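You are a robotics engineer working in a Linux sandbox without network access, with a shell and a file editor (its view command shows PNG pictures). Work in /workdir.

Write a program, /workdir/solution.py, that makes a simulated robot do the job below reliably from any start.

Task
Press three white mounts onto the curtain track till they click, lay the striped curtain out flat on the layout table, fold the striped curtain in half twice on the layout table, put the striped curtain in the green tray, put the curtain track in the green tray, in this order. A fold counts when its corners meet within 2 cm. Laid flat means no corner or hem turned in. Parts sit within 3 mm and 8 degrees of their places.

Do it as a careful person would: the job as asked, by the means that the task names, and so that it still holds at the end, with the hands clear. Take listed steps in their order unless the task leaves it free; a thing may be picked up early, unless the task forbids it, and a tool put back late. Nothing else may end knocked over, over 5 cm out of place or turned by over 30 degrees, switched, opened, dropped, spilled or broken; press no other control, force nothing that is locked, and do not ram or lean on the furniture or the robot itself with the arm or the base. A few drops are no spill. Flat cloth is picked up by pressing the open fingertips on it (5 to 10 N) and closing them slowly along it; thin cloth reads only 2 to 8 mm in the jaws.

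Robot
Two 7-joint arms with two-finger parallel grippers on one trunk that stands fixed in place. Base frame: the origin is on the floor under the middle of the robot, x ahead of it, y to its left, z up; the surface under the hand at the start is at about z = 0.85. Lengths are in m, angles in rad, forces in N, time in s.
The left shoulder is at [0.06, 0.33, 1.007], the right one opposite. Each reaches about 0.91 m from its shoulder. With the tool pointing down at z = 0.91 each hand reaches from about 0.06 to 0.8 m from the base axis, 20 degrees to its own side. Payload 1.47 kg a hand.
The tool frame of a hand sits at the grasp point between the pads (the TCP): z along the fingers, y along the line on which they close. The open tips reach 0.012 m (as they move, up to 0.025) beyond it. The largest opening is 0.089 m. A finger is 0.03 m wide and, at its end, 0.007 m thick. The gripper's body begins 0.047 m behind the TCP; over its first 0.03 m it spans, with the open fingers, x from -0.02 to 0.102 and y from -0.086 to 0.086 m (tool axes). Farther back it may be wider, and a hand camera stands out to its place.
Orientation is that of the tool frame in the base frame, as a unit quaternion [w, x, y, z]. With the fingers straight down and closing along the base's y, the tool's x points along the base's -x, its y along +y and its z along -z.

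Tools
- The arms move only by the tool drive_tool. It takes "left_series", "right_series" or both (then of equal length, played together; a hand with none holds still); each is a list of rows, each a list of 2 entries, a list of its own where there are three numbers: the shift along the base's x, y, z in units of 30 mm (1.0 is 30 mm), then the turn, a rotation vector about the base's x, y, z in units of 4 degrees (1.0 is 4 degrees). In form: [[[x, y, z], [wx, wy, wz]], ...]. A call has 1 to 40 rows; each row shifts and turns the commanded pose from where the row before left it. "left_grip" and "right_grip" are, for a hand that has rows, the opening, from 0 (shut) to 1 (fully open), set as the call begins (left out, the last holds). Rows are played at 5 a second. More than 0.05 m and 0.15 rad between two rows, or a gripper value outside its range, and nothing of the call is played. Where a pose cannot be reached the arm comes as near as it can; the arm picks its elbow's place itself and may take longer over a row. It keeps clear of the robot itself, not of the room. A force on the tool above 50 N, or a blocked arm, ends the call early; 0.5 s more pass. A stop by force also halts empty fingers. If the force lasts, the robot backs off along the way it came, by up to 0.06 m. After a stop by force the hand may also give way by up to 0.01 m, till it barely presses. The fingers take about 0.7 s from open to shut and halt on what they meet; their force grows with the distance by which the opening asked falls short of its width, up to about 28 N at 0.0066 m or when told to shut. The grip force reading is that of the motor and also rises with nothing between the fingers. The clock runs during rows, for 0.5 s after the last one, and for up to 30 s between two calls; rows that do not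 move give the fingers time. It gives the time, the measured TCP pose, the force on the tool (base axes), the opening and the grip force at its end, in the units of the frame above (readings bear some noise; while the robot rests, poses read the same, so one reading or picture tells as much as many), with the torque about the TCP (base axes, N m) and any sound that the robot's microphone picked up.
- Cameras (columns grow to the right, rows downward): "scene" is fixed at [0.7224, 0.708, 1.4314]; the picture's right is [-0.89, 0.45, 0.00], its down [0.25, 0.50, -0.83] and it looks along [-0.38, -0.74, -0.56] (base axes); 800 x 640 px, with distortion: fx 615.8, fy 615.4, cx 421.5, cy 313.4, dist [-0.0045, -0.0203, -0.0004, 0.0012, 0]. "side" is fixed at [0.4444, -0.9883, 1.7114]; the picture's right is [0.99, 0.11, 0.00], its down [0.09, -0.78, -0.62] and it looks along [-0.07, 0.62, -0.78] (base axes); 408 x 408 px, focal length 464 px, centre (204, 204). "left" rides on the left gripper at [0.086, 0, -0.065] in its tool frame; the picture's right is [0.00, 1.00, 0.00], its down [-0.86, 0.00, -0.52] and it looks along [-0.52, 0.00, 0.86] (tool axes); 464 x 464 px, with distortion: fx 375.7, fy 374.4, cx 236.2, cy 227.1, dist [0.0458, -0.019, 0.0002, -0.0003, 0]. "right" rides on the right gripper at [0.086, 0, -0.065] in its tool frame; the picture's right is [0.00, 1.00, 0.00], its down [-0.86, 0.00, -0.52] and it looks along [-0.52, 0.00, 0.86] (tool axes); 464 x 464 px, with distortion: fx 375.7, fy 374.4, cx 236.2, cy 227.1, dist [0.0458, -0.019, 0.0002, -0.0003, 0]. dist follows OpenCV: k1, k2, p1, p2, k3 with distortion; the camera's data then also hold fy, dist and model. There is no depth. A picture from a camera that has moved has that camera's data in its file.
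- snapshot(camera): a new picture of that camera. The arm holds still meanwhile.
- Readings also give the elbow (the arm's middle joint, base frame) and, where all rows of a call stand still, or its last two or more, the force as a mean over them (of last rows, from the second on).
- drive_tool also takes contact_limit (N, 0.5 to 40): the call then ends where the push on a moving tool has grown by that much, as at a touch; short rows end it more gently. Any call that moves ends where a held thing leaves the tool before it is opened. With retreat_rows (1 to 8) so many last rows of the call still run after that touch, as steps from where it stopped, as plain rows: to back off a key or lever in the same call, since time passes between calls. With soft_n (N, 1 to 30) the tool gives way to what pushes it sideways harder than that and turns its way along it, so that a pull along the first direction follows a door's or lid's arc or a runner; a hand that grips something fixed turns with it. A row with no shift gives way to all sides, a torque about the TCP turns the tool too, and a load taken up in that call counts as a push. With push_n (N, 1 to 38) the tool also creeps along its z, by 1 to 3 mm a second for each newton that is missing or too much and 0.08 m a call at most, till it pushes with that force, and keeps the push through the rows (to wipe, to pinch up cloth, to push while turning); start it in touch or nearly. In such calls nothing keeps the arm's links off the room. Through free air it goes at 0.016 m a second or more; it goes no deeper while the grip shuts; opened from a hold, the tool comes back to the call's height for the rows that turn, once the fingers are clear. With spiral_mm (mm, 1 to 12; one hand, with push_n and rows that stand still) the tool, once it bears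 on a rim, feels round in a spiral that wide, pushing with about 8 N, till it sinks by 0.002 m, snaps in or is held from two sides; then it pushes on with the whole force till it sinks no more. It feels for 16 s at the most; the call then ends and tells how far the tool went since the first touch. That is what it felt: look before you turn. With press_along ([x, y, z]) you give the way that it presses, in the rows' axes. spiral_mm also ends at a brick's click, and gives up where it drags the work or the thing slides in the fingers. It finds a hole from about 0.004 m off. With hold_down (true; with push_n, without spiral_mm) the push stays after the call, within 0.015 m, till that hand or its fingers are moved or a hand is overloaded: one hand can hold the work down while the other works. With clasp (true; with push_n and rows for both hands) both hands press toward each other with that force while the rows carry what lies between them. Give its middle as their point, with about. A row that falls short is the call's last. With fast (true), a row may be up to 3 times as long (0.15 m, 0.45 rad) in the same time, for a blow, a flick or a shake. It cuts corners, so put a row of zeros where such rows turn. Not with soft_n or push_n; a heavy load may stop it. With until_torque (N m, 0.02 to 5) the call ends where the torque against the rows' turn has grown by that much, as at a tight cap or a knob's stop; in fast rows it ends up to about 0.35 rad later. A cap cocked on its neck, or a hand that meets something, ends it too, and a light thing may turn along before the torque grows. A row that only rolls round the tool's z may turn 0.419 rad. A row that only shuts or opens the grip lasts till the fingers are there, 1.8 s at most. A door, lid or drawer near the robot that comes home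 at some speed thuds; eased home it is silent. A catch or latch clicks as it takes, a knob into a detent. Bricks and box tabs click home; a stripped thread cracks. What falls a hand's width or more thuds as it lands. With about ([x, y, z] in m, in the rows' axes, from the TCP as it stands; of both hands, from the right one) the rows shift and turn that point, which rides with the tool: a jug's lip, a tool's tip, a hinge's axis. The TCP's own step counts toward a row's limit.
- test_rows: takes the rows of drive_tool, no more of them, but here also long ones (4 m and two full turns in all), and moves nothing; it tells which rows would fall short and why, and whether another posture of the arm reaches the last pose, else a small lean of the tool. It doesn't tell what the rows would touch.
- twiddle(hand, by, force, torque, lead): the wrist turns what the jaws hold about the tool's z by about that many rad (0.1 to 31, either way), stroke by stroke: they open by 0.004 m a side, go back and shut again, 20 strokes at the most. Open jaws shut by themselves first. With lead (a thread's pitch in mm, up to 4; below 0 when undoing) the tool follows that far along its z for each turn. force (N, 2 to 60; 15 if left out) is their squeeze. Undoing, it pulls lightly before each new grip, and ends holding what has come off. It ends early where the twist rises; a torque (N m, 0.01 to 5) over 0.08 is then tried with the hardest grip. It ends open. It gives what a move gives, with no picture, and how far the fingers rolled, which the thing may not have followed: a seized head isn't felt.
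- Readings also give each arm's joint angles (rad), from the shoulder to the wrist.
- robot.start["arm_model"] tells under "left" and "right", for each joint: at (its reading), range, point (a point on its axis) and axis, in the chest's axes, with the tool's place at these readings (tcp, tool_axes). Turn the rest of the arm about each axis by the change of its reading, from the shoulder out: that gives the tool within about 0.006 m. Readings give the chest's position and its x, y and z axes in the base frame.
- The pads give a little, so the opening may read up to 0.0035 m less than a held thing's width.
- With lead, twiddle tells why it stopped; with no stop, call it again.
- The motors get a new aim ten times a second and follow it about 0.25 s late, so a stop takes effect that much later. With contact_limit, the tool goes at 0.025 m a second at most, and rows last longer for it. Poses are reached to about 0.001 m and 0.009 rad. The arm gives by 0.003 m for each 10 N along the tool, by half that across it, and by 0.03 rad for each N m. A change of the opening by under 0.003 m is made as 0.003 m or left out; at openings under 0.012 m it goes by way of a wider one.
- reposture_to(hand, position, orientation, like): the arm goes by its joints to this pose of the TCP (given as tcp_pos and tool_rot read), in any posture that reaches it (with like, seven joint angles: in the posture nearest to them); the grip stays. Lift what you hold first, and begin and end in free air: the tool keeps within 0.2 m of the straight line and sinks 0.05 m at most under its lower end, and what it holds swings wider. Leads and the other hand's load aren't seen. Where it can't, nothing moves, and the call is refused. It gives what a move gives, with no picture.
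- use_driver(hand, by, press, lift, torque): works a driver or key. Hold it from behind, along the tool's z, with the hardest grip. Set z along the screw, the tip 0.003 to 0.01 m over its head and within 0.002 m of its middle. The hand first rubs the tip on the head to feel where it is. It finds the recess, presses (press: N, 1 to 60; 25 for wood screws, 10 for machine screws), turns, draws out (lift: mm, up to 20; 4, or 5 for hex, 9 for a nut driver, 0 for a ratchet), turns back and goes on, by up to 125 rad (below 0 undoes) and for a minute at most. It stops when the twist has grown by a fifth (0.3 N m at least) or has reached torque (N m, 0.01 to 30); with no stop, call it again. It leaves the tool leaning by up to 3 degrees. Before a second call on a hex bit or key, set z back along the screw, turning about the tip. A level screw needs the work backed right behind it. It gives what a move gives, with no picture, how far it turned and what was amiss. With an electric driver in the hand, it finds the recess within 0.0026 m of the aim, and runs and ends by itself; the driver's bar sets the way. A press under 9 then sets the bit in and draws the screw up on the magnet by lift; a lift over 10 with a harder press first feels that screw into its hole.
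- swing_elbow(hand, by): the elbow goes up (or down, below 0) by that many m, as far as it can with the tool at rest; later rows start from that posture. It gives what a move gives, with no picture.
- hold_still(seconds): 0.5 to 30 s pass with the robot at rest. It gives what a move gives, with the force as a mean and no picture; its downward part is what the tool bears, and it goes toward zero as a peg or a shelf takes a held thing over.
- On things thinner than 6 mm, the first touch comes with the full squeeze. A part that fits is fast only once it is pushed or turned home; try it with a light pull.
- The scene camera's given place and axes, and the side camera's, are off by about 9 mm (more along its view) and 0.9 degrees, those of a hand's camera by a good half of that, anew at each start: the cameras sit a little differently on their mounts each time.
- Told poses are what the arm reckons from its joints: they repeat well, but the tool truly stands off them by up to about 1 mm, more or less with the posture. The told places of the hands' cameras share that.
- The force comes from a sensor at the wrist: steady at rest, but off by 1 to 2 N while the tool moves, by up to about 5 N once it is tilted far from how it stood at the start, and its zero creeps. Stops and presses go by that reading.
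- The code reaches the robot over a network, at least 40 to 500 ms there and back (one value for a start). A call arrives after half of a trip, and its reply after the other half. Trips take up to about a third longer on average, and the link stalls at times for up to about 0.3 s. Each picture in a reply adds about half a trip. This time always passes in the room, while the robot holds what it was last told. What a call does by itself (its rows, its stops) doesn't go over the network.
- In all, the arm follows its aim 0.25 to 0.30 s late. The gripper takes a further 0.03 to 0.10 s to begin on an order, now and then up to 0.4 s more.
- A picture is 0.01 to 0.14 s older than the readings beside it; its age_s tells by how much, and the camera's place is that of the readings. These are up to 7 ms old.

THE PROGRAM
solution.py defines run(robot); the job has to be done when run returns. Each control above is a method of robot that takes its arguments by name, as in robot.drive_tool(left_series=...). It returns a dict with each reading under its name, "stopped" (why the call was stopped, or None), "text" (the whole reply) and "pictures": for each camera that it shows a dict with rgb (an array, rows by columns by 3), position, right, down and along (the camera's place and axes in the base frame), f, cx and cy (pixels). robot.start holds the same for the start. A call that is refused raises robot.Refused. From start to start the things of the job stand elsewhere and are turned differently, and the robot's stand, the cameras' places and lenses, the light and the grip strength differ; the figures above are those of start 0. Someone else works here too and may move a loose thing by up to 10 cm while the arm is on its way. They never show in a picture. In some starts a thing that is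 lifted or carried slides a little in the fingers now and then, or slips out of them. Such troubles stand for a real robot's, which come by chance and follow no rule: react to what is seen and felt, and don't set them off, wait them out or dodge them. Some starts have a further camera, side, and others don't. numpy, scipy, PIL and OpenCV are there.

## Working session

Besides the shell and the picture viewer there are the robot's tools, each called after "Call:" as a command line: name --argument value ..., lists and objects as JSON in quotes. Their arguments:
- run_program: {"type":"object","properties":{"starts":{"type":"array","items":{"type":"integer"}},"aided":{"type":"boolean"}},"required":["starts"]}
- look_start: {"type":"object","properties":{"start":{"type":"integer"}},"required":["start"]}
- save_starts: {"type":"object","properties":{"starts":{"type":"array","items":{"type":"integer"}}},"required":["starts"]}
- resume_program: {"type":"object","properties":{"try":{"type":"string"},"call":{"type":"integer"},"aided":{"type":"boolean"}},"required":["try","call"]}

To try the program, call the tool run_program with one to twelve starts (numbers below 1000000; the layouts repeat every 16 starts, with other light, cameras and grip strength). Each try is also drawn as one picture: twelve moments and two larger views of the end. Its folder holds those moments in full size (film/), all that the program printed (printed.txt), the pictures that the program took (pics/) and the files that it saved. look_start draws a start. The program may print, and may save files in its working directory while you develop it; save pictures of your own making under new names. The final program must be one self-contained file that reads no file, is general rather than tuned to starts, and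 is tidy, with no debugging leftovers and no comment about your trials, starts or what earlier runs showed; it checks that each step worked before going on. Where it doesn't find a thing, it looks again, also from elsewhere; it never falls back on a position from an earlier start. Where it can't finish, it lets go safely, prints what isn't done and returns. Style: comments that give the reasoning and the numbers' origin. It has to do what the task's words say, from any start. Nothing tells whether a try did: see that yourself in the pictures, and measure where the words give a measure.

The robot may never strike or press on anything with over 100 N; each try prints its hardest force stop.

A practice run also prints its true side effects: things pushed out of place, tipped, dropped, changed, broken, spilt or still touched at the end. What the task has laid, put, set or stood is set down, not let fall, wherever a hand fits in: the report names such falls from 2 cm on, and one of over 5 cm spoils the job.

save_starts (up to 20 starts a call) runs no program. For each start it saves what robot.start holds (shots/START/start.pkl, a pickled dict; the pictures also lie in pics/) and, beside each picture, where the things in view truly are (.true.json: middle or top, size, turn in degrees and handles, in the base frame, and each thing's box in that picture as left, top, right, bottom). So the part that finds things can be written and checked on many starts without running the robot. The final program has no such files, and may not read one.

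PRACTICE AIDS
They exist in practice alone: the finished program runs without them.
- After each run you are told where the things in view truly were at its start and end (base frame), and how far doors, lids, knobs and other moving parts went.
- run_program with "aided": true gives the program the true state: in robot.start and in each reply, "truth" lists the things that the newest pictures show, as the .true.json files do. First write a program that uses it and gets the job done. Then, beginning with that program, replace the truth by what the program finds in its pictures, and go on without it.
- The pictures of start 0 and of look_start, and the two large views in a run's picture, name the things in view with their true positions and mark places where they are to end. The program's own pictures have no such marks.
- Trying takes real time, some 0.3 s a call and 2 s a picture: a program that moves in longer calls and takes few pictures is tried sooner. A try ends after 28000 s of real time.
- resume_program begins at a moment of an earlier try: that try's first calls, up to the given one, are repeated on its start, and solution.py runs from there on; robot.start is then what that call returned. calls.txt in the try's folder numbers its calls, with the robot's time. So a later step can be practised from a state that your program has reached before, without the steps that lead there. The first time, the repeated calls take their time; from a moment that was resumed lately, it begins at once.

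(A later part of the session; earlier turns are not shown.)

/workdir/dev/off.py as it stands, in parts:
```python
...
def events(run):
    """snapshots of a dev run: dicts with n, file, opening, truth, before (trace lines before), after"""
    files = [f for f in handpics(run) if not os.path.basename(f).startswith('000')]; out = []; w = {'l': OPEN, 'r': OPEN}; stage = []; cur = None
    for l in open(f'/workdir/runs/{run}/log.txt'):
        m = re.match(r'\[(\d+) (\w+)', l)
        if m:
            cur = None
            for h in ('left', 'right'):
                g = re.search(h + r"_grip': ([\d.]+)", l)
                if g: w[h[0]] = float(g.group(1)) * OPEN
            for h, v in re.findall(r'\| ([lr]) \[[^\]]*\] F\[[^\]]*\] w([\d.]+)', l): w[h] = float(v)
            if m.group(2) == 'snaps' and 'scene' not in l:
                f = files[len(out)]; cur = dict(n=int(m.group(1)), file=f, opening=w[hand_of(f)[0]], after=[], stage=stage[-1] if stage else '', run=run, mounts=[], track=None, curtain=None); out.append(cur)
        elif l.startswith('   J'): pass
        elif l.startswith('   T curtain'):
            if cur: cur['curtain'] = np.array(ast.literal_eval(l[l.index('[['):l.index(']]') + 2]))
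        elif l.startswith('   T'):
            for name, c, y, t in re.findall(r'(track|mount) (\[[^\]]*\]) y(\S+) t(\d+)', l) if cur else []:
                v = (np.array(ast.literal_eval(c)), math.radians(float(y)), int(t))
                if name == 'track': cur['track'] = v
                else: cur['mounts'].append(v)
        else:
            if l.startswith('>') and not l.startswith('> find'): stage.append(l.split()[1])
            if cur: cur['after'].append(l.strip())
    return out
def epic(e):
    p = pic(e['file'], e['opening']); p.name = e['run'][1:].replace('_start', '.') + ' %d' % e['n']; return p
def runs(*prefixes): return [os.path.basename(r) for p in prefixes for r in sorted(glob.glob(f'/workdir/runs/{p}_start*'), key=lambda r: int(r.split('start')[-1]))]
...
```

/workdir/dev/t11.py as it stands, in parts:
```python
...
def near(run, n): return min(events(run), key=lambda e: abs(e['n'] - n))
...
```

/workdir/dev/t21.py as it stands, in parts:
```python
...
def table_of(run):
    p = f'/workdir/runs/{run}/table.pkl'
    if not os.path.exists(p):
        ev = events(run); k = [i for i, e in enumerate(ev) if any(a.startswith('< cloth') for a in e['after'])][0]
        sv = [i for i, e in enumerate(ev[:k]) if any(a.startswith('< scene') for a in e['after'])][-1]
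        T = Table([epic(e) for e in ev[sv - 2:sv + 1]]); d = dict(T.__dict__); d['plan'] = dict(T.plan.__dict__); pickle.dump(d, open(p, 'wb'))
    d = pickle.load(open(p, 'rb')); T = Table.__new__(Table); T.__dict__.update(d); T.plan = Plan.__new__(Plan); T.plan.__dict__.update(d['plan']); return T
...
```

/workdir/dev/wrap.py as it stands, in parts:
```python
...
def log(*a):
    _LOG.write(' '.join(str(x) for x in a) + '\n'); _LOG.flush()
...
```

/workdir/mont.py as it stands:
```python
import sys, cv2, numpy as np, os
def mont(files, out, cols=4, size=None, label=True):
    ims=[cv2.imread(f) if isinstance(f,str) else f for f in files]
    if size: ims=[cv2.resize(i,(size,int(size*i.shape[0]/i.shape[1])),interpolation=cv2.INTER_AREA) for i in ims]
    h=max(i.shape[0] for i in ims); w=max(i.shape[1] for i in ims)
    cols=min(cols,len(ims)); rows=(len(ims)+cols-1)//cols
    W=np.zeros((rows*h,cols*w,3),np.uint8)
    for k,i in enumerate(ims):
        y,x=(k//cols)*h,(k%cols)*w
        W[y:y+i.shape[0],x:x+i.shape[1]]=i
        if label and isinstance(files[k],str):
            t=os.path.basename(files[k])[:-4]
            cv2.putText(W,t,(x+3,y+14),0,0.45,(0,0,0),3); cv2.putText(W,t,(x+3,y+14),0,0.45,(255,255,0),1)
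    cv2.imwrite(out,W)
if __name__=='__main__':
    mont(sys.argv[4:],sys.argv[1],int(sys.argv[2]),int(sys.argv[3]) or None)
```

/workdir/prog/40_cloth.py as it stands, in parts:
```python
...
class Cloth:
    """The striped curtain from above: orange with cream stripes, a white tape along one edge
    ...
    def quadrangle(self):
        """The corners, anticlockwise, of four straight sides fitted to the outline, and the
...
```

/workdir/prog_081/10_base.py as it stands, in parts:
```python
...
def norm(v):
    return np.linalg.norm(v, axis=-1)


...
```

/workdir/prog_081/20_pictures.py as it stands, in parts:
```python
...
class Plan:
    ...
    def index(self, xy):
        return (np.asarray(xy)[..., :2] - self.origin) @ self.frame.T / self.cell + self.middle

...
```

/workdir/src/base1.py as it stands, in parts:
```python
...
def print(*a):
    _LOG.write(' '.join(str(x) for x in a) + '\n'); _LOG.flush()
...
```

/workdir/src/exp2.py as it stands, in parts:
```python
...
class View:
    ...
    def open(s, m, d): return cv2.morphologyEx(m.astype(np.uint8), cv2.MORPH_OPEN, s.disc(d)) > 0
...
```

```bash
cd /workdir/dev; cat > sl.py <<'E'
import sys, re, ast, glob, numpy as np
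for run in sys.argv[1:]:
  for f in sorted(glob.glob(f'/workdir/runs/{run}_start*/log.txt')):
    st = None; cur = None; c = None; tag = ''
    for l in open(f):
        if l.startswith('VAR'): tag = l.strip()
        if l.startswith(('> fold', '> tow', '> lay\n', '> drag', '> unfold')): st = l[2:].strip()
        if l.startswith('> pinch'): cur = []
        if l.startswith('['):
            d = {h: (np.array(ast.literal_eval(p)) * 1000, float(w) * 1000) for h, p, w in re.findall(r'\| ([lr]) (\[[^\]]*\]) F\[[^\]]*\] w([\d.]+)', l)}; push = 'push_n' in l
        if l.startswith('   T curtain'):
            c = np.array(ast.literal_eval(l[l.index('[['):l.index(']]') + 2])) * 1000
            if cur is not None and push and 'r' in d: cur.append((c, d))
        if l.startswith('< pinch'):
            if st == 'fold 0.12' and len(cur) >= 3:
                c0 = cur[0][0]; o = [1, 0, 3, 2] if c0[0, 1] > 0 else [3, 2, 1, 0]
                k = next((i for i, (c, d) in enumerate(cur) if d['r'][1] < 9.5 and i > 2), len(cur) - 1)
                print(f.split('/')[-2].replace('_start', '.'), tag, 'w %.1f' % cur[k][1]['r'][1], 'z', (c0[o, 2] - 850).round(), ' dy', ' '.join(str((c[o, 1] - c0[o, 1]).round().astype(int).tolist()).replace(' ', '') for c, d in cur[1:k + 1]))
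            cur = None
E
python3 sl.py 081; python3 fa.py 07{0,1,2,3,4,5,6,7,8,9} 06{6,7,8,9} 2>/dev/null | grep hang | awk '{for(i=1;i<=NF;i++) if($i=="w" && $(i+1)<3.0) print}' | cut -c1-170; grep -ln "forces\|FORCE\|SHARES" var*.py | tr '\n' ' '; grep -n "(10\|(12\|9,\|force=" var1[0-9].py | cut -c1-160 | head
```

```text
081.36  w 2.9 z [5. 5. 1. 4.]  dy [-2,-2,12,12] [-3,-3,25,25] [-2,-2,35,35] [1,1,37,45]
081.36  w 4.4 z [5. 5. 1. 6.]  dy [-2,-2,12,10] [-2,-2,23,21] [-3,-3,30,28] [-7,-3,37,36]
081.36  w 3.2 z [4. 3. 1. 1.]  dy [-3,-3,12,13] [-4,-4,22,22] [-4,-3,35,36] [-4,-3,36,37]
081.40  w 2.0 z [8. 1. 1. 4.]  dy [-2,-2,10,10] [-3,-4,21,21] [-2,-3,31,32] [-3,-3,37,39]
081.40  w 4.0 z [8. 1. 1. 3.]  dy [-1,-1,11,9] [-1,-1,23,21] [-1,-2,34,31] [0,0,42,39]
081.40  w 3.2 z [8. 1. 1. 4.]  dy [-2,0,14,13] [-2,0,25,23] [-3,1,38,36] [0,3,44,42]
081.40  w 2.0 z [17.  1.  1.  1.]  dy [-2,-1,11,11] [-2,-2,21,21] [-2,-2,32,33] [-1,-1,35,37]
081.45  w 4.8 z [ 1.  1.  1. 12.]  dy [-3,-4,11,11] [-2,-3,24,24] [-2,-2,31,31] [1,1,38,39]
081.46  w 4.0 z [5. 2. 1. 5.]  dy [-2,-2,11,11] [-3,-2,23,23] [-3,-2,33,34] [0,0,38,41]
081.46  w 3.6 z [4. 1. 1. 1.]  dy [-3,-3,12,12] [-3,-3,24,24] [-5,-4,34,34] [-4,-4,40,40]
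081.49  w 3.6 z [2. 1. 1. 9.]  dy [-2,-3,13,13] [0,0,23,23] [-2,-3,29,30] [2,2,37,37]
081.56  w 2.7 z [13.  9.  1.  8.]  dy [2,1,11,12] [0,-1,21,22] [-1,-1,27,28] [3,3,35,38]
081.56  w 3.5 z [12.  9.  1.  8.]  dy [-1,-1,12,11] [-2,-3,24,23] [-2,-2,30,28] [1,2,34,33]
081.58  w 3.5 z [1. 1. 1. 8.]  dy [-1,-1,12,11] [-3,-3,24,24] [0,0,33,33] [0,1,40,40]
081.61  w 4.0 z [1. 1. 1. 2.]  dy [-2,-1,11,12] [-1,-1,23,23] [-3,-2,32,34] [1,1,39,40]
081.62  w 3.2 z [6. 3. 1. 5.]  dy [-4,-4,11,11] [-4,-4,22,21] [-2,-2,34,34] [0,0,39,40]
081.62  w 3.6 z [2. 1. 3. 4.]  dy [-4,-5,10,10] [-3,-3,23,24] [-2,-2,35,35] [-2,-2,40,40]
081.63  w 3.2 z [14.  1.  1.  4.]  dy [-2,-3,11,11] [-1,-1,23,23] [-1,-2,32,33] [0,-1,39,41]
081.63  w 2.5 z [14.  5.  1.  9.]  dy [-2,-2,12,13] [-2,-2,23,24] [-3,-2,30,35] [-1,0,33,41]
081.65  w 3.9 z [ 1.  1.  1. 10.]  dy [-2,-2,12,11] [-3,-2,24,23] [-1,-1,33,32] [1,2,41,40]
081.66  w 3.9 z [3. 2. 1. 2.]  dy [1,1,13,13] [-4,-3,22,22] [-9,-8,35,35] [-10,-8,41,43]
067.42  n1 S 123 137 M 130 138 o 68 in  8 far 131 133 w  2.8  2.4 hang 135 154 152 138 lat  -9  -1   5   5 max 27
067.38  n1 S 124 137 M 125 141 o 68 in  6 far 131 129 w  2.7  2.7 hang 136 151 152 154 lat  -8   3   6  -2 max 18
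075.38  n2 S 125 140 M 138 139 o 58 in  9 far 137 135 w  2.7  4.0 hang 136 153 154 151 lat  -7  -2   2   6 max 15
069.55  n1 S 125 138 M 138 144 o 58 in  6 far 136 136 w  2.9  2.9 hang 133 150 155 151 lat  -9   6   4  -1 max 24
075.61  n1 S 126 134 M 141 143 o 58 in  9 far 139 137 w  2.8  2.8 hang 135 151 155 153 lat  -8   2   7  -1 max 22
069.45  n1 S 126 137 M 140 145 o 58 in 10 far 138 137 w  2.7  2.3 hang 132 151 155 153 lat  -8   5   2   0 max 21
075.66  n2 S 127 135 M 136 138 o 58 in  8 far 135 135 w  2.9  4.4 hang 137 151 155 151 lat -11  -1   2   9 max 19
067.34  n1 S 128 131 M 134 134 o 68 in  6 far 132 132 w  2.7  2.7 hang 137 150 129 132 lat  -5   6   5  -6 max 40
075.56  n1 S 128 135 M 140 142 o 58 in  9 far 137 137 w  2.7  3.5 hang 134 151 154 150 lat  -8   2   3   3 max 18
074.60  n1 S 129 142 M 135 144 o 58 in  9 far 137 135 w  2.8  2.5 hang 136 153 155 152 lat  -7   1   5   2 max 20
074.58  n1 S 129 137 M 139 141 o 58 in  8 far 138 135 w  2.9  3.5 hang 135 152 156 150 lat  -7   2   4   1 max 21
067.36  n1 S 130 140 M 131 143 o 58 in  8 far 136 134 w  2.9  3.6 hang 136 151 152 151 lat  -8   0   6   2 max 15
075.63  n1 S 131 140 M 139 142 o 58 in  9 far 137 137 w  2.9  2.9 hang 137 155 155 152 lat -11  -1   8   4 max 21
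069.48  n1 S 133 136 M 139 140 o 58 in  8 far 138 136 w  2.9  2.9 hang 138 150 153 147 lat -14   3   6   5 max 18
075.36  n1 S 135 142 M 135 139 o 58 in 10 far 138 136 w  2.9  3.6 hang 136 153 154 137 lat  -8   1   8  -2 max 23
066.25  n1 S 135 145 M 129 136 o 58 in 15 far 138 134 w  2.8  8.5 hang 126 151 138 134 lat -17  -4   6  14 max 25
069.51  n1 S 136 137 M 137 139 o 58 in  9 far 139 137 w  2.7  3.9 hang 137 152 151 138 lat  -9   6   9  -5 max 21
066.20  n1 S 136 149 M 145 153 o 38 in 15 far 148 146 w  1.9  1.9 hang 150 166 138 118 lat   6  11  -3 -14 max 72
066.14  n1 S 137 151 M 144 153 o 38 in 14 far 147 146 w  2.4  2.0 hang 147 158 133 134 lat   5   3   1 -10 max 30
076.65  n1 S 140 145 M 139 140 o 50 in 10 far 141 135 w  2.7  2.7 hang 148 164 138 140 lat   0  14  -5  -9 max 38
076.62  n2 S 140 146 M 128 131 o 46 in 13 far 137 138 w  2.7  4.0 hang 149 153 134 136 lat   3   4  -1  -7 max 30
066.17  n1 S 142 153 M 138 149 o 38 in 13 far 147 145 w  2.0  2.0 hang 150 166 138 136 lat   0   6   4 -10 max 41
066.22  n1 S 142 157 M 136 148 o 38 in 11 far 146 146 w  2.1  2.1 hang 151 168 125 123 lat  10  20 -12 -16 max 66
066.7   n1 S 142 156 M 136 149 o 38 in 13 far 147 145 w  2.4  2.4 hang 133 148 151 134 lat  -5  -2  12  -4 max 29
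var17.py var23.py var24.py var10.py:7:            f = lambda p, z=TABLE: (int(1000 * (p[:2] - o) @ A), int(1000 * (p[:2] - o) @ L), int(1000 * (p[2] - z)))
var10.py:8:            print(text, [f(p) for p in c[2:]], 'tcp', f(r, TABLE + TIP) if r[2] < 0.95 else (o * 1000).astype(int), 'max', max(int(1000 * norm(a - b)
var10.py:26:            f = lambda p, z=TABLE: (int(1000 * (p[:2] - o) @ A), int(1000 * (p[:2] - o) @ L), int(1000 * (p[2] - z)))
var10.py:27:            print(text, [f(p) for p in c], 'max', max(int(1000 * norm(a - b)) for a in c for b in c))
var11.py:7:            f = lambda p, z=TABLE: (int(1000 * (p[:2] - o) @ A), int(1000 * (p[:2] - o) @ L), int(1000 * (p[2] - z)))
var11.py:8:            print(text, [f(p) for p in c[2:]], 'tcp', f(r, TABLE + TIP) if r[2] < 0.95 else (o * 1000).astype(int), 'max', max(int(1000 * norm(a - b)
var11.py:26:            f = lambda p, z=TABLE: (int(1000 * (p[:2] - o) @ A), int(1000 * (p[:2] - o) @ L), int(1000 * (p[2] - z)))
var11.py:27:            print(text, [f(p) for p in c], 'max', max(int(1000 * norm(a - b)) for a in c for b in c))
var11.py:44:        arms.stay(HANDS, g, rest=2, push_n=force); out.append(gath(arms) + ' z%.1f' % (1000 * (arms.pose('right').p[2] - TABLE)))
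var12.py:10:        c = np.array(t[0]['own_corners']); g = [int(1000 * norm(c[i] - c[j])) for i in range(4) for j in range(i) if norm(c[i] - c[j]) < 0.12]
```

```bash
cd /workdir/dev; cat > ll.py <<'E'
import sys, re, ast, glob, numpy as np
rows = []
for run in sys.argv[1:]:
  for f in sorted(glob.glob(f'/workdir/runs/{run}_start*/log.txt')):
    st = None; n = 0; c = None
    for l in open(f):
        if l.startswith('< cloth'): box = np.array(ast.literal_eval(l[l.index('[['):l.index(']]') + 2])) * 1000; cl = l
        if l.startswith(('> fold', '> tow', '> lay\n', '> drag', '> unfold')): n = n + 1 if l[2:].strip() == st else 1; st = l[2:].strip()
        if l.startswith('['): d = {h: float(w) * 1000 for h, w in re.findall(r'\| ([lr]) \[[^\]]*\] F\[[^\]]*\] w([\d.]+)', l)}; last = d if len(d) == 2 and max(d.values()) < 12 else globals().get('last')
        if l.startswith('< pinch') and st == 'fold 0.12':
            b = box[np.argsort(box[:, 0])]; near, far = b[:2][np.argsort(b[:2, 1])], b[2:][np.argsort(b[2:, 1])]
            co = np.array([ast.literal_eval(x) for x in re.findall(r'\((\[[^\]]*\]), \d, \d\)', cl)]) * 1000
            dd = [(co[np.linalg.norm(co - q, axis=1).argmin()] - q)[1] for q in near]
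            print(f.split('/')[-2].replace('_start', '.'), n, 'near %.0f far %.0f' % (np.ptp(near[:, 1]), np.ptp(far[:, 1])), 'shear %.0f' % (near[:, 1].mean() - far[:, 1].mean()), 'depth %.0f %.0f' % tuple(far[:, 0] - near[:, 0]), 'corner-box R %.0f L %.0f' % tuple(dd), last, l.split()[-1])
E
python3 ll.py 081 082 | sort -k2,2n -s | cut -c1-150; grep -A3 '^\[21[678] ' ../runs/082_start107/log.txt | cut -c1-330; grep '^\[218 ' ../runs/082_start107/log.txt | wc -c; sed -n 1,40p mock.py; for s in 100 103; do awk '/^> lay_flat/{print "mounts", t; t=0} /^> tow/{print "cloth", t; t=0} /^\[/{match($0,/real [0-9]+/); t+=substr($0,RSTART+5,RLENGTH-5)} END{print "stow", t}' ../runs/082_start$s/log.txt; done
```

```text
081.36 1 near 336 far 332 shear -1 depth 207 204 corner-box R 1 L 0 {'l': 3.2, 'r': 2.9} False
081.36 1 near 334 far 332 shear -2 depth 208 207 corner-box R 0 L 1 {'l': 3.2, 'r': 3.2} True
081.40 1 near 339 far 333 shear -2 depth 209 205 corner-box R 1 L -2 {'l': 2.7, 'r': 2.0} False
081.40 1 near 335 far 332 shear 0 depth 208 206 corner-box R -2 L -2 {'l': 3.2, 'r': 2.0} False
081.45 1 near 335 far 334 shear -2 depth 208 205 corner-box R 0 L -2 {'l': 3.6, 'r': 4.8} True
081.46 1 near 341 far 336 shear -2 depth 210 208 corner-box R -1 L -1 {'l': 3.6, 'r': 4.0} True
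081.46 1 near 338 far 339 shear 2 depth 208 210 corner-box R 1 L -3 {'l': 3.2, 'r': 3.6} True
081.49 1 near 336 far 335 shear -2 depth 208 206 corner-box R 0 L -1 {'l': 2.7, 'r': 3.6} True
081.56 1 near 336 far 335 shear -2 depth 208 205 corner-box R -1 L -1 {'l': 2.3, 'r': 2.0} False
081.58 1 near 335 far 332 shear 0 depth 208 204 corner-box R 0 L -4 {'l': 4.8, 'r': 3.5} True
081.61 1 near 336 far 336 shear 1 depth 211 205 corner-box R 0 L -3 {'l': 3.1, 'r': 4.0} True
081.62 1 near 337 far 335 shear 1 depth 208 206 corner-box R 1 L -4 {'l': 3.2, 'r': 3.2} True
081.62 1 near 337 far 332 shear 2 depth 207 208 corner-box R -1 L -1 {'l': 4.4, 'r': 3.6} True
081.63 1 near 338 far 334 shear -2 depth 209 204 corner-box R -1 L 0 {'l': 4.0, 'r': 3.2} True
081.63 1 near 338 far 331 shear -2 depth 208 207 corner-box R -1 L 1 {'l': 4.0, 'r': 2.5} False
081.65 1 near 335 far 336 shear -0 depth 208 206 corner-box R 0 L -1 {'l': 3.5, 'r': 3.5} True
081.66 1 near 335 far 334 shear 0 depth 208 205 corner-box R 1 L -1 {'l': 3.1, 'r': 3.9} True
082.100 1 near 338 far 335 shear -2 depth 208 207 corner-box R 0 L -2 {'l': 3.6, 'r': 4.4} True
082.101 1 near 336 far 335 shear -2 depth 207 205 corner-box R 0 L -5 {'l': 3.2, 'r': 3.6} True
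082.102 1 near 338 far 334 shear -1 depth 208 203 corner-box R 0 L -1 {'l': 3.7, 'r': 2.4} False
082.102 1 near 336 far 331 shear -4 depth 202 196 corner-box R -1 L -8 {'l': 8.200000000000001, 'r': 3.7} False
082.102 1 near 336 far 330 shear 1 depth 202 204 corner-box R -1 L -1 {'l': 8.200000000000001, 'r': 2.0} False
082.103 1 near 337 far 334 shear -4 depth 208 205 corner-box R 1 L -1 {'l': 3.6, 'r': 4.0} True
082.104 1 near 337 far 335 shear 0 depth 208 206 corner-box R 1 L -4 {'l': 3.5, 'r': 3.5} True
082.105 1 near 340 far 334 shear 0 depth 207 204 corner-box R 2 L -1 {'l': 3.5, 'r': 3.5} True
082.106 1 near 335 far 335 shear 0 depth 208 206 corner-box R 2 L 1 {'l': 1.9, 'r': 1.9} False
082.107 1 near 336 far 333 shear -0 depth 207 206 corner-box R 1 L -2 {'l': 2.7, 'r': 4.1000000000000005} True
082.108 1 near 337 far 335 shear -2 depth 208 205 corner-box R 1 L -1 {'l': 3.2, 'r': 2.4} False
082.109 1 near 337 far 333 shear 0 depth 207 204 corner-box R 2 L -3 {'l': 3.2, 'r': 3.6} True
082.110 1 near 336 far 335 shear -2 depth 208 205 corner-box R 0 L -1 {'l': 3.6, 'r': 2.0} False
082.110 1 near 335 far 333 shear -1 depth 206 206 corner-box R 2 L 0 {'l': 3.2, 'r': 2.4} False
082.110 1 near 334 far 333 shear 0 depth 207 206 corner-box R 0 L -1 {'l': 4.4, 'r': 3.6} True
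082.111 1 near 337 far 334 shear 0 depth 209 205 corner-box R 1 L -2 {'l': 3.1, 'r': 3.5} True
081.36 2 near 329 far 330 shear -4 depth 207 203 corner-box R 0 L -2 {'l': 2.9, 'r': 3.6} True
081.40 2 near 323 far 324 shear -6 depth 208 203 corner-box R 2 L -3 {'l': 3.2, 'r': 2.7} False
081.56 2 near 324 far 313 shear 4 depth 206 204 corner-box R -1 L -2 {'l': 3.1, 'r': 3.5} True
082.102 2 near 332 far 329 shear 16 depth 206 203 corner-box R 1 L -2 {'l': 2.4, 'r': 4.1000000000000005} True
082.102 2 near 335 far 309 shear -8 depth 204 188 corner-box R 1 L -9 {'l': 2.7, 'r': 7.1000000000000005} False
082.106 2 near 335 far 327 shear 5 depth 206 203 corner-box R 3 L 0 {'l': 2.9, 'r': 3.2} True
082.108 2 near 333 far 321 shear -9 depth 206 203 corner-box R 0 L -3 {'l': 8.8, 'r': 8.4} False
082.110 2 near 303 far 319 shear -5 depth 206 202 corner-box R 0 L -2 {'l': 4.0, 'r': 9.2} False
082.110 2 near 327 far 332 shear 0 depth 203 204 corner-box R 3 L -1 {'l': 4.4, 'r': 2.8} False
081.40 3 near 330 far 327 shear -12 depth 207 203 corner-box R 2 L -3 {'l': 3.2, 'r': 3.2} True
082.102 3 near 336 far 313 shear -12 depth 203 188 corner-box R 0 L -9 {'l': 2.7, 'r': 2.7} False
082.108 3 near 338 far 310 shear -8 depth 206 205 corner-box R 0 L -4 {'l': 2.8, 'r': 2.8} False
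082.110 3 near 323 far 329 shear 2 depth 206 206 corner-box R 2 L -1 {'l': 3.6, 'r': 2.8} False
082.102 4 near 325 far 302 shear -16 depth 202 190 corner-box R 0 L -3 {'l': 2.7, 'r': 3.7} True
082.108 4 near 333 far 314 shear -4 depth 208 203 corner-box R 0 L -3 {'l': 2.8, 'r': 3.2} True
082.110 4 near 318 far 326 shear 5 depth 207 206 corner-box R 1 L 2 {'l': 7.6, 'r': 2.8} False
[216 drive l1 r1 {'push_n': 7, 'left_grip': 0.0, 'right_grip': 0.0} t=310 real 19]   | l [0.5122, 0.0218, 0.8763] F[-0.7, -1.8, 6.7] w0.0027 gf27.7 | r [0.3405, 0.022, 0.8767] F[0.0, -1.8, 6.5] w0.0041 gf28.1
   J l [0.8, 0.4, -0.2, 1.8, 0.1, 0.9, 0.5] e[0.18, 0.23, 1.26] r [0.3, 0.1, 0.6, 2.3, -0.1, 0.8, 1.1] e[0.11, -0.28, 1.3]
[217 drive l3 r3 {} t=311 real 27]   | l [0.5114, 0.0247, 0.8794] F[0.3, -0.7, -0.5] w0.0027 gf27.8 | r [0.3405, 0.02, 0.8803] F[0.4, 1.0, -1.4] w0.0041 gf28.0
   J l [0.8, 0.4, -0.2, 1.8, 0.1, 1.0, 0.5] e[0.18, 0.23, 1.26] r [0.3, 0.1, 0.6, 2.2, -0.0, 0.9, 1.1] e[0.11, -0.28, 1.3]
< pinch True
[218 drive l25 r25 {} t=315 real 102] stopped in row 20 (right hand): the force on the tool passed its limit at 50 N (the readin stops so far: 1, the hardest at 50 N | l [0.276, 0.1818, 1.0524] F[-1.0, 0.3, 1.8] w0.0027 gf27.9 | r [0.2281, 0.0206, 1.0528] F[-1.0, 0.9, 0.9] w0.0041 gf27.8
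   J l [0.7, -0.8, -0.0, 2.4, -0.0, 1.5, 1.9] e[-0.07, 0.43, 1.26] r [0.6, -0.3, 0.4, 2.1, 0.2, 1.4, -0.2] e[0.0, -0.34, 1.3]
[219 drive l6 r6 {} t=317 real 42]  stops so far: 1, the hardest at 50 N | l [0.2074, 0.2052, 0.981] F[0.0, -2.5, -0.1] w0.0027 gf27.6 | r [0.2078, 0.0338, 0.9824] F[-0.8, 3.3, 0.8] w0.0041 gf27.8
   J l [0.6, -1.1, 0.1, 2.8, 0.1, 1.5, 2.2] e[-0.13, 0.46, 1.19] r [0.7, -0.3, 0.5, 2.3, 0.2, 1.1, -0.5] e[0.01, -0.34, 1.3]
289
from t21 import *
class Mock(Arms):
    def __init__(s): s.P = {h: legal(h, PARK[h]) for h in HANDS}; s.w = dict.fromkeys(HANDS, OPEN); s.pics = []; s.say = True
    def pose(s, h): return s.P[h]
    def width(s, h): return max(s.w[h], 0.002)
    def unwind(s, *a): pass
    def look(s, h): return s.pics.pop(0) if s.pics else s.pic
    def move(s, paths, opening=None, **k):
        n = max(len(p) if isinstance(p, list) else 1 for p in paths.values())
        for i in range(n):
            t = ''
            for h, p in paths.items():
                p = p[i] if isinstance(p, list) else p; s.P[h] = p
                t += f' {h[0]} {(p.p * 1000).round().astype(int).tolist()} yaw {p.yaw:.2f} room {yaw_room(h, p):.2f} {reach_room(h, p):.3f}' + (' ILLEGAL' if abs(legal(h, p).yaw - p.yaw) > 1 else '') + (' lean' if norm(p.lean) else '')
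            if s.say: print(t, '' if opening is None else round(opening, 3))
        for h in paths:
            if opening is not None: s.w[h] = opening
def cloth_at(spec):
    run, n = spec.split(':'); a, b = run.split('.'); run = f'{int(a):03d}_start{b}'; e = {e['n']: e for e in events(run)}[int(n)]; p = epic(e); T = table_of(run)
    arms = Mock(); arms.pic = p; W = CurtainWork(arms, T); c = Cloth([p], e['curtain'][:, :2].mean(0), T); W.near = c.centre
    return W, c, e
mounts 270
cloth 946
stow 343
mounts 342
cloth 899
stow 325
```

```bash
cd /workdir/runs; ls -d */ | sed 's/_.*//' | uniq -c | awk '$1==1{print $2}' | tail -12 | tr '\n' ' '; for r in $(ls -d */ | sed 's/_.*//' | uniq -c | awk '$1==1{print $2}' | tail -4); do d=$(ls -d ${r}_*); echo $d $(grep -h "push_n" $d/log.txt | grep -o "real [0-9]*" | head -8 | tr '\n' ' ') $(stat -c %y $d/log.txt | cut -c12-19); done; for d in 082_*; do echo $d $(awk '/^\[/{match($0,/real [0-9]+/); t+=substr($0,RSTART+5,RLENGTH-5)} END{print t}' $d/log.txt) $(stat -c %y $d/log.txt | cut -c12-19); done
```

```text
056 057 061 062 068 070 071 072 073 077 078 079 073_start50 real 8 real 10 real 9 real 11 real 11 real 5 real 4 real 5 07:14:40
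077_start65 real 8 real 13 real 11 real 13 09:04:41
078_start65 real 10 real 15 real 9 real 14 09:10:25
079_start65 real 8 real 12 real 11 real 10 09:14:58
082_start100 1559 11:25:41
082_start101 1862 11:31:35
082_start102 4302 12:12:35
082_start103 1566 11:26:30
082_start104 1608 11:26:21
082_start105 1994 11:33:03
082_start106 2476 11:41:47
082_start107 2000 11:33:06
082_start108 1954 11:32:16
082_start109 1520 11:25:36
082_start110 3597 12:00:35
082_start111 2083 11:34:32
```

```bash
cd /workdir/dev; cat > lo.py <<'E'
# local ends of the near edge against what came of the pinch
from off import *
import ast
def local(c, edge_x, sgn):
    o = c.outline; s = o[(sgn * (o[:, 0] - edge_x) > 0.008) & (sgn * (o[:, 0] - edge_x) < 0.04)]
    m = s[:, 1].mean(); return s[s[:, 1] > m, 1].mean(), s[s[:, 1] < m, 1].mean()
for run in runs('081') + runs('082'):
    L = open(f'/workdir/runs/{run}/log.txt').read().split('\n'); T = None
    n = 0; tr = None
    for i, l in enumerate(L):
        m = re.match(r'\[(\d+) snaps', l)
        if m: n = int(m.group(1))
        if l.startswith('   T curtain'): tr = np.array(ast.literal_eval(l[l.index('[['):l.index(']]') + 2]))
        if l.startswith('< cloth'): box = np.array(ast.literal_eval(l[l.index('[['):l.index(']]') + 2]))
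        if l.startswith('> fold 0.12'):
            k = next(j for j in range(i, len(L)) if L[j].startswith('< pinch'))
            ws = [re.findall(r'\| r \[[^\]]*\] F\[[^\]]*\] w([\d.]+)', x) for x in L[i:k]]; w = min(float(x[0]) for x in ws if x)
            p = next(x for x in L[i:k] if 'push_n' in x); py = ast.literal_eval(re.findall(r'\| r (\[[^\]]*\])', p)[0])[1]
            e = {e['n']: e for e in events(run)}[n]; pic = epic(e); T = T or table_of(run)
            c = Cloth([pic], box.mean(0), T); b = sorted(c.quadrangle()[0], key=lambda q: q[0]); near = np.mean(b[:2], 0)
            l_, r_ = local(c, near[0], 1); bl = max(b[0][1], b[1][1]); br = min(b[0][1], b[1][1])
            f = py + 0.0235
            line = f'{run[:3]}.{run[9:]} w {w*1000:.1f} boxS {1000*(bl-f):.1f} locS {1000*(l_-f):.1f} boxM {1000*(f-.047-br):.1f} locM {1000*(f-.047-r_):.1f} asym {500*(l_+r_-2*py):.1f}'
            if tr is not None:
                o = [1, 0, 3, 2] if tr[0, 1] > 0 else [3, 2, 1, 0]; line += ' true S %s M %s' % ((1000 * (tr[o[:2], 1] - f)).round(), (1000 * (f - .047 - tr[o[2:], 1])).round())
            print(line); break
E
sed -n 1,60p off.py | cut -c1-200; python3 lo.py 2>&1 | sort -k3,3n
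```

```text
# offline helpers: load saved pictures as Picture objects
import sys, glob, os, json, re, pickle, time, ast
sys.path.insert(0, '/workdir')
for _f in sorted(glob.glob('/workdir/prog/*.py')): exec(compile(open(_f).read(), _f, 'exec'))
def log(*a):
    if os.environ.get('V'): print(*a)
from tools import load, tag, highs
from mont import mont
def tool_of(d):
    r, dn, al = (np.array(d[k], float) for k in ('right', 'down', 'along'))
    x = -0.857 * dn - 0.515 * al; z = -0.515 * dn + 0.857 * al
    p = d['position'] - 0.086 * x + 0.065 * z
    n = math.hypot(z[0], z[1]); lean = z[:2] / max(n, 1e-9) * math.atan2(n, -z[2])
    F = Pose(p, 0, lean).axes().T @ np.array([x, r, z]).T
    return Pose(p, -math.atan2(F[1, 0], F[0, 0]), lean)
def hand_of(f): return 'right' if 'right' in os.path.basename(f) else 'left'
def handpics(run): return [f for f in sorted(glob.glob(f'/workdir/runs/{run}/pics/*.png')) if re.search('left|right', os.path.basename(f))]
_cal = {}
def cal(run):
    p = f'/workdir/runs/{run}/cal.pkl'
    if not os.path.exists(p):
        shots = [(hand_of(f), Picture(load(f), tool_of(load(f)), OPEN)) for f in (handpics(run)[:8] if run < '007' else handpics(run)[2:10])]
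        pickle.dump(camera_errors(shots), open(p, 'wb'))
    return pickle.load(open(p, 'rb'))
def pic(f, opening=OPEN):
    run = f.split('/')[-3]; d = load(f); P = Picture(d, tool_of(d), opening, cal(run)[hand_of(f)]); P.rgb = d['rgb']; P.name = run[2:].replace('_start', '.') + ' ' + os.path.basename(f)[:5]
    return P
def plan_rgb(plan, pics, z):
    out = np.zeros(plan.seen.shape + (3,), np.uint8); best = np.full(plan.seen.shape, np.inf)
    for p in pics:
        uv = p.pixel(at_height(plan.xy, z)).astype(np.float32); off = norm(plan.xy - p.position[:2])
        use = (cv2.remap(p.clear(), uv[..., 0], uv[..., 1], cv2.INTER_NEAREST) > 0) & (off < best); best[use] = off[use]
        out[use] = cv2.remap(p.rgb[..., ::-1].copy(), uv[..., 0], uv[..., 1], cv2.INTER_CUBIC)[use]
    return out
def px(plan, xy): return tuple(int(v) for v in np.round(plan.index(xy)[::-1]))
def flip(im): return np.ascontiguousarray(im[::-1, ::-1])
def truth(n):
    T = {}
    for f in glob.glob(f'/workdir/shots/{n % 16}/pics/*.true.json'):
        d = json.load(open(f)); d = d if isinstance(d, list) else d.get('things', d)
        for t in d: T[(t['name'], str(t.get('centre', t.get('top'))))] = t
    return list(T.values())

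def events(run):
    """snapshots of a dev run: dicts with n, file, opening, truth, before (trace lines before), after"""
    files = [f for f in handpics(run) if not os.path.basename(f).startswith('000')]; out = []; w = {'l': OPEN, 'r': OPEN}; stage = []; cur = None
    for l in open(f'/workdir/runs/{run}/log.txt'):
        m = re.match(r'\[(\d+) (\w+)', l)
        if m:
            cur = None
            for h in ('left', 'right'):
                g = re.search(h + r"_grip': ([\d.]+)", l)
                if g: w[h[0]] = float(g.group(1)) * OPEN
            for h, v in re.findall(r'\| ([lr]) \[[^\]]*\] F\[[^\]]*\] w([\d.]+)', l): w[h] = float(v)
            if m.group(2) == 'snaps' and 'scene' not in l:
                f = files[len(out)]; cur = dict(n=int(m.group(1)), file=f, opening=w[hand_of(f)[0]], after=[], stage=stage[-1] if stage else '', run=run, mounts=[], track=None, curtain=None); out.appe
        elif l.startswith('   J'): pass
        elif l.startswith('   T curtain'):
            if cur: cur['curtain'] = np.array(ast.literal_eval(l[l.index('[['):l.index(']]') + 2]))
        elif l.startswith('   T'):
                                                                     ^^^^^^^^
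    e = {e['n']: e for e in events(run)}[n]; pic = epic(e); T = T or table_of(run)
  File "/workdir/dev/lo.py", line 19, in <module>
NameError: name 'table_of' is not defined. Did you mean: 'tool_of'?
Traceback (most recent call last):
```

```bash
cd /workdir/dev; grep -n -i "twist\|-0\.2[,)]" var*.py ../prog_076/70* ../prog_080/70* | cut -c1-260; ls -la --time-style=+%H:%M var*.py | awk '{print $6, $7}' | tr '\n' ' '; sed -i 's/^from off import \*/from t21 import */' lo.py; python3 lo.py 2>&1 | sort -k3,3n; python3 fa.py 06{3,4,5,6,7,8,9} 07{4,5,6} | grep hang | sort | cut -c1-150
```

```text
var19.py:28:    global OPENING, SQUARE, STEER, TOW, LIMIT, K, TWIST
var19.py:39:            TWIST = t1, ((0.3, -0.3), (0, -0.3), (0, 0.3))[(K // 2 + K // 6 + cycle) % 3]
var19.py:40:            print('\n', SQUARE, STEER, TWIST, end=' '); log('VAR', SQUARE, STEER, TWIST)
var20.py:55:    global OPENING, SIDED, SHIFT, TOW, LIMIT, K, TWIST
var20.py:62:        w, TWIST, SHIFT = ((0.038, 0, 0.005), (0.038, -0.3, 0.005), (0.058, -0.2, 0.005), (0.038, -0.3, 0))[K % 4]; OPENING = 0.037, w
var20.py:63:        print(w, TWIST, SHIFT, end=' '); log('VAR', w, TWIST, SHIFT)
var21.py:53:    global OPENING, SIDED, SHIFT, TOW, LIMIT, K, TWIST
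var21.py:60:        w, TWIST, SIDED = ((0.058, (-0.2, 0), 1), (0.05, (-0.2, 0.2), 1), (0.068, (-0.2, 0.2), 1), (0.058, (-0.25, 0.25), 0))[K % 4]; OPENING = 0.037, w
var21.py:62:        print(w, TWIST, SIDED, TOW, end=' '); log('VAR', w, TWIST, SIDED)
var28.py:10:    global HALF, SPAN, RISE, TWIST, LIMIT
var28.py:18:        TWIST = (0, -0.2)[K % 2]
var28.py:19:        v = (HALF, SPAN, RISE, TWIST); print(*v, end=' '); log('VAR', *v)
../prog_076/70_curtain.py:30:    def astride(end, along, aside, opening, side=0, twist=0.0):
../prog_076/70_curtain.py:33:        end, yaw = end - side * opening / 2 * normal(along), heading(along) + twist
../prog_076/70_curtain.py:364:            pinches = [Pinch.astride(near, along, aside, NEAR_OPEN, -1, -0.2),
../prog_080/70_curtain.py:5:BETA, HALF, SPAN, RISE, TWIST = 0.1, 0.137, 0.025, 0.01, 0
../prog_080/70_curtain.py:30:    def astride(end, along, aside, opening, side=0, twist=0.0):
../prog_080/70_curtain.py:33:        end, yaw = end - side * opening / 2 * normal(along), heading(along) + twist
../prog_080/70_curtain.py:376:            pinches = [Pinch.astride(sum(edge) / 2, way * along, aside, np.clip(norm(edge[0] - edge[1]) - 2 * HALF, SPAN + 0.01, 0.07), 0, twist)
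../prog_080/70_curtain.py:377:                       for edge, way, twist in ((near, 1, TWIST), (far, -1, 0))]
16:56 var1.py 22:18 var10.py 22:27 var11.py 23:17 var12.py 00:39 var13.py 01:20 var14.py 01:48 var15.py 02:06 var16.py 02:21 var17.py 02:50 var18.py 03:40 var19.py 18:47 var2.py 04:35 var20.py 05:10 var21.py 05:42 var22.py 06:02 var23.py 06:41 var24.py 07:17 var25.py 07:48 var26.py 08:20 var27.py 09:18 var28.py 09:57 var29.py 19:12 var3.py 21:56 var4.py 19:58 var5.py 20:24 var6.py 20:53 var7.py 22:03 var8.py 21:48 var9.py 082.106 w 1.9 boxS 145.9 locS 145.8 boxM 142.5 locM 141.7 asym 2.1
081.40 w 2.0 boxS 145.5 locS 145.4 boxM 146.3 locM 145.4 asym -0.0 true S [139. 147.] M [142. 144.]
081.56 w 2.0 boxS 145.1 locS 145.2 boxM 144.6 locM 144.7 asym 0.2 true S [137. 142.] M [144. 144.]
082.110 w 2.0 boxS 144.9 locS 145.1 boxM 143.9 locM 143.4 asym 0.9
082.102 w 2.4 boxS 146.3 locS 146.1 boxM 144.6 locM 144.2 asym 0.9
082.108 w 2.4 boxS 144.8 locS 145.2 boxM 145.0 locM 144.8 asym 0.2
081.36 w 2.9 boxS 145.3 locS 145.4 boxM 143.4 locM 142.8 asym 1.3 true S [143. 146.] M [142. 142.]
081.62 w 3.2 boxS 144.6 locS 143.5 boxM 145.1 locM 144.7 asym -0.6 true S [139. 142.] M [145. 143.]
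081.63 w 3.2 boxS 145.8 locS 145.7 boxM 145.4 locM 144.7 asym 0.5 true S [138. 144.] M [143. 146.]
081.58 w 3.5 boxS 144.5 locS 143.7 boxM 143.2 locM 142.9 asym 0.4 true S [142. 143.] M [144. 141.]
081.65 w 3.5 boxS 144.7 locS 144.4 boxM 143.0 locM 143.4 asym 0.5 true S [140. 145.] M [144. 141.]
082.104 w 3.5 boxS 145.9 locS 144.9 boxM 144.4 locM 144.0 asym 0.5
082.105 w 3.5 boxS 147.8 locS 147.8 boxM 144.9 locM 144.6 asym 1.6
082.111 w 3.5 boxS 145.4 locS 144.6 boxM 144.4 locM 144.2 asym 0.2
081.49 w 3.6 boxS 145.1 locS 145.0 boxM 144.2 locM 144.0 asym 0.5 true S [142. 141.] M [146. 142.]
082.101 w 3.6 boxS 144.4 locS 144.0 boxM 144.1 locM 144.5 asym -0.3
082.109 w 3.6 boxS 146.9 locS 146.1 boxM 144.0 locM 143.5 asym 1.3
081.66 w 3.9 boxS 145.1 locS 144.6 boxM 143.8 locM 144.5 asym 0.1 true S [144. 143.] M [143. 141.]
081.46 w 4.0 boxS 147.1 locS 147.1 boxM 146.8 locM 146.9 asym 0.1 true S [138. 142.] M [144. 148.]
081.61 w 4.0 boxS 145.6 locS 144.6 boxM 143.6 locM 144.1 asym 0.2 true S [141. 142.] M [145. 144.]
082.103 w 4.0 boxS 145.0 locS 145.0 boxM 144.8 locM 144.0 asym 0.5
082.107 w 4.1 boxS 144.8 locS 144.4 boxM 144.1 locM 144.1 asym 0.2
082.100 w 4.4 boxS 145.9 locS 145.5 boxM 144.6 locM 144.6 asym 0.5
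081.45 w 4.8 boxS 144.4 locS 143.8 boxM 144.2 locM 144.3 asym -0.2 true S [139. 142.] M [146. 142.]
063.14  n1 S 148 145 M 150 140 o 40 in  8 far 143 150 w  3.3  2.0 hang 148 154 156 138 lat  11  -7  -1  -4 max 23
063.17  n1 S 142 149 M 153 154 o 30 in  9 far 154 151 w  2.0  2.0 hang 149 216 224 154 lat -62  61  73 -72 max 139
063.7   n1 S 142 144 M 145 146 o 40 in 12 far 145 145 w  2.8  3.2 hang 148 152 154 152 lat   4  -6   4  -1 max 13
064.13  n1 S 133 145 M 139 145 o 50 in 11 far 141 139 w 10.4  6.8 hang 114 151 153 137 lat -25 -13  23  15 max 61
064.14  n1 S 135 149 M 144 153 o 40 in 13 far 145 144 w  2.9  2.9 hang 118 153 155 150 lat -20  -3   2  21 max 47
064.17  n1 S 128 138 M 131 141 o 60 in 14 far 136 133 w  3.3  2.3 hang 134 165 140 120 lat  -2   8   4 -10 max 49
064.18  n1 S 139 150 M 144 150 o 40 in 12 far 144 144 w  1.9  2.2 hang 117 133 151 136 lat -14 -11  13  13 max 39
064.24  n1 S 132 145 M 135 146 o 50 in 11 far 142 139 w  3.3  3.0 hang 114 150 154 152 lat -21  -3  12  12 max 49
064.7   n1 S 147 147 M 144 141 o 40 in  5 far 140 145 w  3.6  2.0 hang 120 138 155 135 lat -12  -9  19   2 max 40
065.14  n1 S 134 148 M 140 150 o 44 in 14 far 144 142 w  2.4  3.5 hang 126 153 144 136 lat   4   6   3 -12 max 29
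065.16  n1 S 136 144 M 144 146 o 44 in  9 far 141 140 w  2.9  3.5 hang 134 150 154 147 lat  -2   5   2  -6 max 18
065.18  n1 S 136 145 M 143 150 o 44 in 13 far 143 142 w  3.7  3.0 hang 127 149 155 154 lat -14  -4   7  12 max 28
065.20  n1 S 134 145 M 141 150 o 44 in 13 far 144 142 w  2.3  3.0 hang 131 149 153 142 lat  -4   7   4  -8 max 19
065.24  n1 S 133 147 M 140 151 o 44 in 12 far 144 143 w  3.0  1.9 hang 126 152 154 150 lat  -4   0   8  -3 max 29
066.14  n1 S 137 151 M 144 153 o 38 in 14 far 147 146 w  2.4  2.0 hang 147 158 133 134 lat   5   3   1 -10 max 30
066.17  n1 S 142 153 M 138 149 o 38 in 13 far 147 145 w  2.0  2.0 hang 150 166 138 136 lat   0   6   4 -10 max 41
066.18  n1 S 134 146 M 129 137 o 58 in 13 far 137 135 w  3.3  3.3 hang 134 150 139 138 lat  -5   4   1  -1 max 21
066.20  n1 S 136 149 M 145 153 o 38 in 15 far 148 146 w  1.9  1.9 hang 150 166 138 118 lat   6  11  -3 -14 max 72
066.22  n1 S 142 157 M 136 148 o 38 in 11 far 146 146 w  2.1  2.1 hang 151 168 125 123 lat  10  20 -12 -16 max 66
066.25  n1 S 135 145 M 129 136 o 58 in 15 far 138 134 w  2.8  8.5 hang 126 151 138 134 lat -17  -4   6  14 max 25
066.7   n1 S 142 156 M 136 149 o 38 in 13 far 147 145 w  2.4  2.4 hang 133 148 151 134 lat  -5  -2  12  -4 max 29
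067.32  n1 S 127 142 M 135 143 o 58 in  9 far 134 132 w  3.1  3.6 hang 138 154 155 152 lat  -6  -1   4   2 max 17
067.34  n1 S 128 131 M 134 134 o 68 in  6 far 132 132 w  2.7  2.7 hang 137 150 129 132 lat  -5   6   5  -6 max 40
067.36  n1 S 130 140 M 131 143 o 58 in  8 far 136 134 w  2.9  3.6 hang 136 151 152 151 lat  -8   0   6   2 max 15
067.38  n1 S 124 137 M 125 141 o 68 in  6 far 131 129 w  2.7  2.7 hang 136 151 152 154 lat  -8   3   6  -2 max 18
067.41  n1 S 132 144 M 138 150 o 50 in 10 far 142 137 w  3.2  2.3 hang 137 152 154 136 lat -19 -14  -1  33 max 42
067.42  n1 S 123 137 M 130 138 o 68 in  8 far 131 133 w  2.8  2.4 hang 135 154 152 138 lat  -9  -1   5   5 max 27
067.43  n1 S 127 138 M 130 144 o 58 in 12 far 138 136 w  3.2  3.5 hang 133 149 154 152 lat -10   0   4   8 max 21
069.45  n1 S 126 137 M 140 145 o 58 in 10 far 138 137 w  2.7  2.3 hang 132 151 155 153 lat  -8   5   2   0 max 21
069.46  n1 S 123 132 M 143 145 o 58 in  9 far 139 137 w  3.2  9.2 hang 134 149 154 150 lat   0   6  -1  -6 max 23
069.48  n1 S 133 136 M 139 140 o 58 in  8 far 138 136 w  2.9  2.9 hang 138 150 153 147 lat -14   3   6   5 max 18
069.49  n1 S 128 139 M 138 140 o 58 in 10 far 139 136 w  3.2  2.7 hang 136 153 156 150 lat -11  -3  -1  14 max 23
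069.50  n1 S 128 139 M 136 140 o 58 in  9 far 137 136 w  3.2  2.9 hang 137 151 156 152 lat  -8   0   0   8 max 18
069.51  n1 S 136 137 M 137 139 o 58 in  9 far 139 137 w  2.7  3.9 hang 137 152 151 138 lat  -9   6   9  -5 max 21
069.52  n1 S 128 140 M 135 141 o 58 in  9 far 139 137 w  3.1  9.5 hang 134 152 156 152 lat -14  -4   8  10 max 29
069.54  n2 S 123 134 M 115 114 o 58 in 11 far 131 137 w  3.1  4.7 hang 126 140 152 150 lat -18 -10  12  16 max 29
069.55  n1 S 125 138 M 138 144 o 58 in  6 far 136 136 w  2.9  2.9 hang 133 150 155 151 lat  -9   6   4  -1 max 24
074.56  n1 S 127 139 M 140 144 o 58 in 10 far 137 136 w  3.1  2.7 hang 135 154 156 152 lat  -7   0   4   2 max 19
074.58  n1 S 129 137 M 139 141 o 58 in  8 far 138 135 w  2.9  3.5 hang 135 152 156 150 lat  -7   2   4   1 max 21
074.59  n1 S 126 138 M 138 145 o 58 in  8 far 138 136 w  3.1  3.9 hang 135 152 155 153 lat  -8   0   4   2 max 19
074.60  n1 S 129 142 M 135 144 o 58 in  9 far 137 135 w  2.8  2.5 hang 136 153 155 152 lat  -7   1   5   2 max 20
074.61  n1 S 125 138 M 137 143 o 58 in  9 far 138 138 w  3.1  3.1 hang 136 151 154 153 lat  -3   7  -1  -4 max 19
074.63  n1 S 131 137 M 139 139 o 58 in  6 far 136 138 w  3.2  3.2 hang 134 152 150 139 lat   2   3   1  -5 max 24
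074.64  n1 S 126 138 M 138 144 o 58 in  8 far 138 136 w  3.2  3.6 hang 136 151 154 152 lat  -6   0   2   4 max 19
075.36  n1 S 135 142 M 135 139 o 58 in 10 far 138 136 w  2.9  3.6 hang 136 153 154 137 lat  -8   1   8  -2 max 23
075.38  n2 S 125 140 M 138 139 o 58 in  9 far 137 135 w  2.7  4.0 hang 136 153 154 151 lat  -7  -2   2   6 max 15
075.56  n1 S 128 135 M 140 142 o 58 in  9 far 137 137 w  2.7  3.5 hang 134 151 154 150 lat  -8   2   3   3 max 18
075.58  n2 S 122 133 M 138 139 o 58 in  9 far 136 135 w  3.3  4.4 hang 126 145 155 150 lat -12  -2   7   6 max 28
075.61  n1 S 126 134 M 141 143 o 58 in  9 far 139 137 w  2.8  2.8 hang 135 151 155 153 lat  -8   2   7  -1 max 22
075.63  n1 S 131 140 M 139 142 o 58 in  9 far 137 137 w  2.9  2.9 hang 137 155 155 152 lat -11  -1   8   4 max 21
075.66  n2 S 127 135 M 136 138 o 58 in  8 far 135 135 w  2.9  4.4 hang 137 151 155 151 lat -11  -1   2   9 max 19
076.40  n2 S 140 152 M 126 127 o 50 in 10 far 139 142 w  3.2  4.5 hang 150 168 138 134 lat   6  14  -8 -12 max 51
076.45  n1 S 141 145 M 145 144 o 46 in 11 far 143 144 w  4.0  4.4 hang 150 157 160 152 lat  -1   3   1  -2 max 10
076.49  n1 S 140 141 M 143 142 o 50 in 12 far 144 144 w  4.0  3.6 hang 145 153 155 150 lat  -6  -2   2   4 max 12
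076.56  n1 S 140 147 M 140 142 o 46 in 10 far 139 136 w  3.1  2.7 hang 146 154 153 150 lat   0  -3   4   0 max 14
076.61  n1 S 140 142 M 141 143 o 50 in 11 far 139 139 w  4.0  4.7 hang 151 153 155 153 lat   3  -1   0  -3 max 8
076.62  n2 S 140 146 M 128 131 o 46 in 13 far 137 138 w  2.7  4.0 hang 149 153 134 136 lat   3   4  -1  -7 max 30
076.63  n3 S 141 148 M 134 132 o 46 in  9 far 135 126 w  3.2  3.2 hang 147 154 152 139 lat  -5  -7  14  -1 max 21
076.65  n1 S 140 145 M 139 140 o 50 in 10 far 141 135 w  2.7  2.7 hang 148 164 138 140 lat   0  14  -5  -9 max 38
076.66  n1 S 141 137 M 144 142 o 46 in  6 far 144 144 w  4.4  3.1 hang 149 146 155 150 lat  -8  12  -5   1 max 25
```

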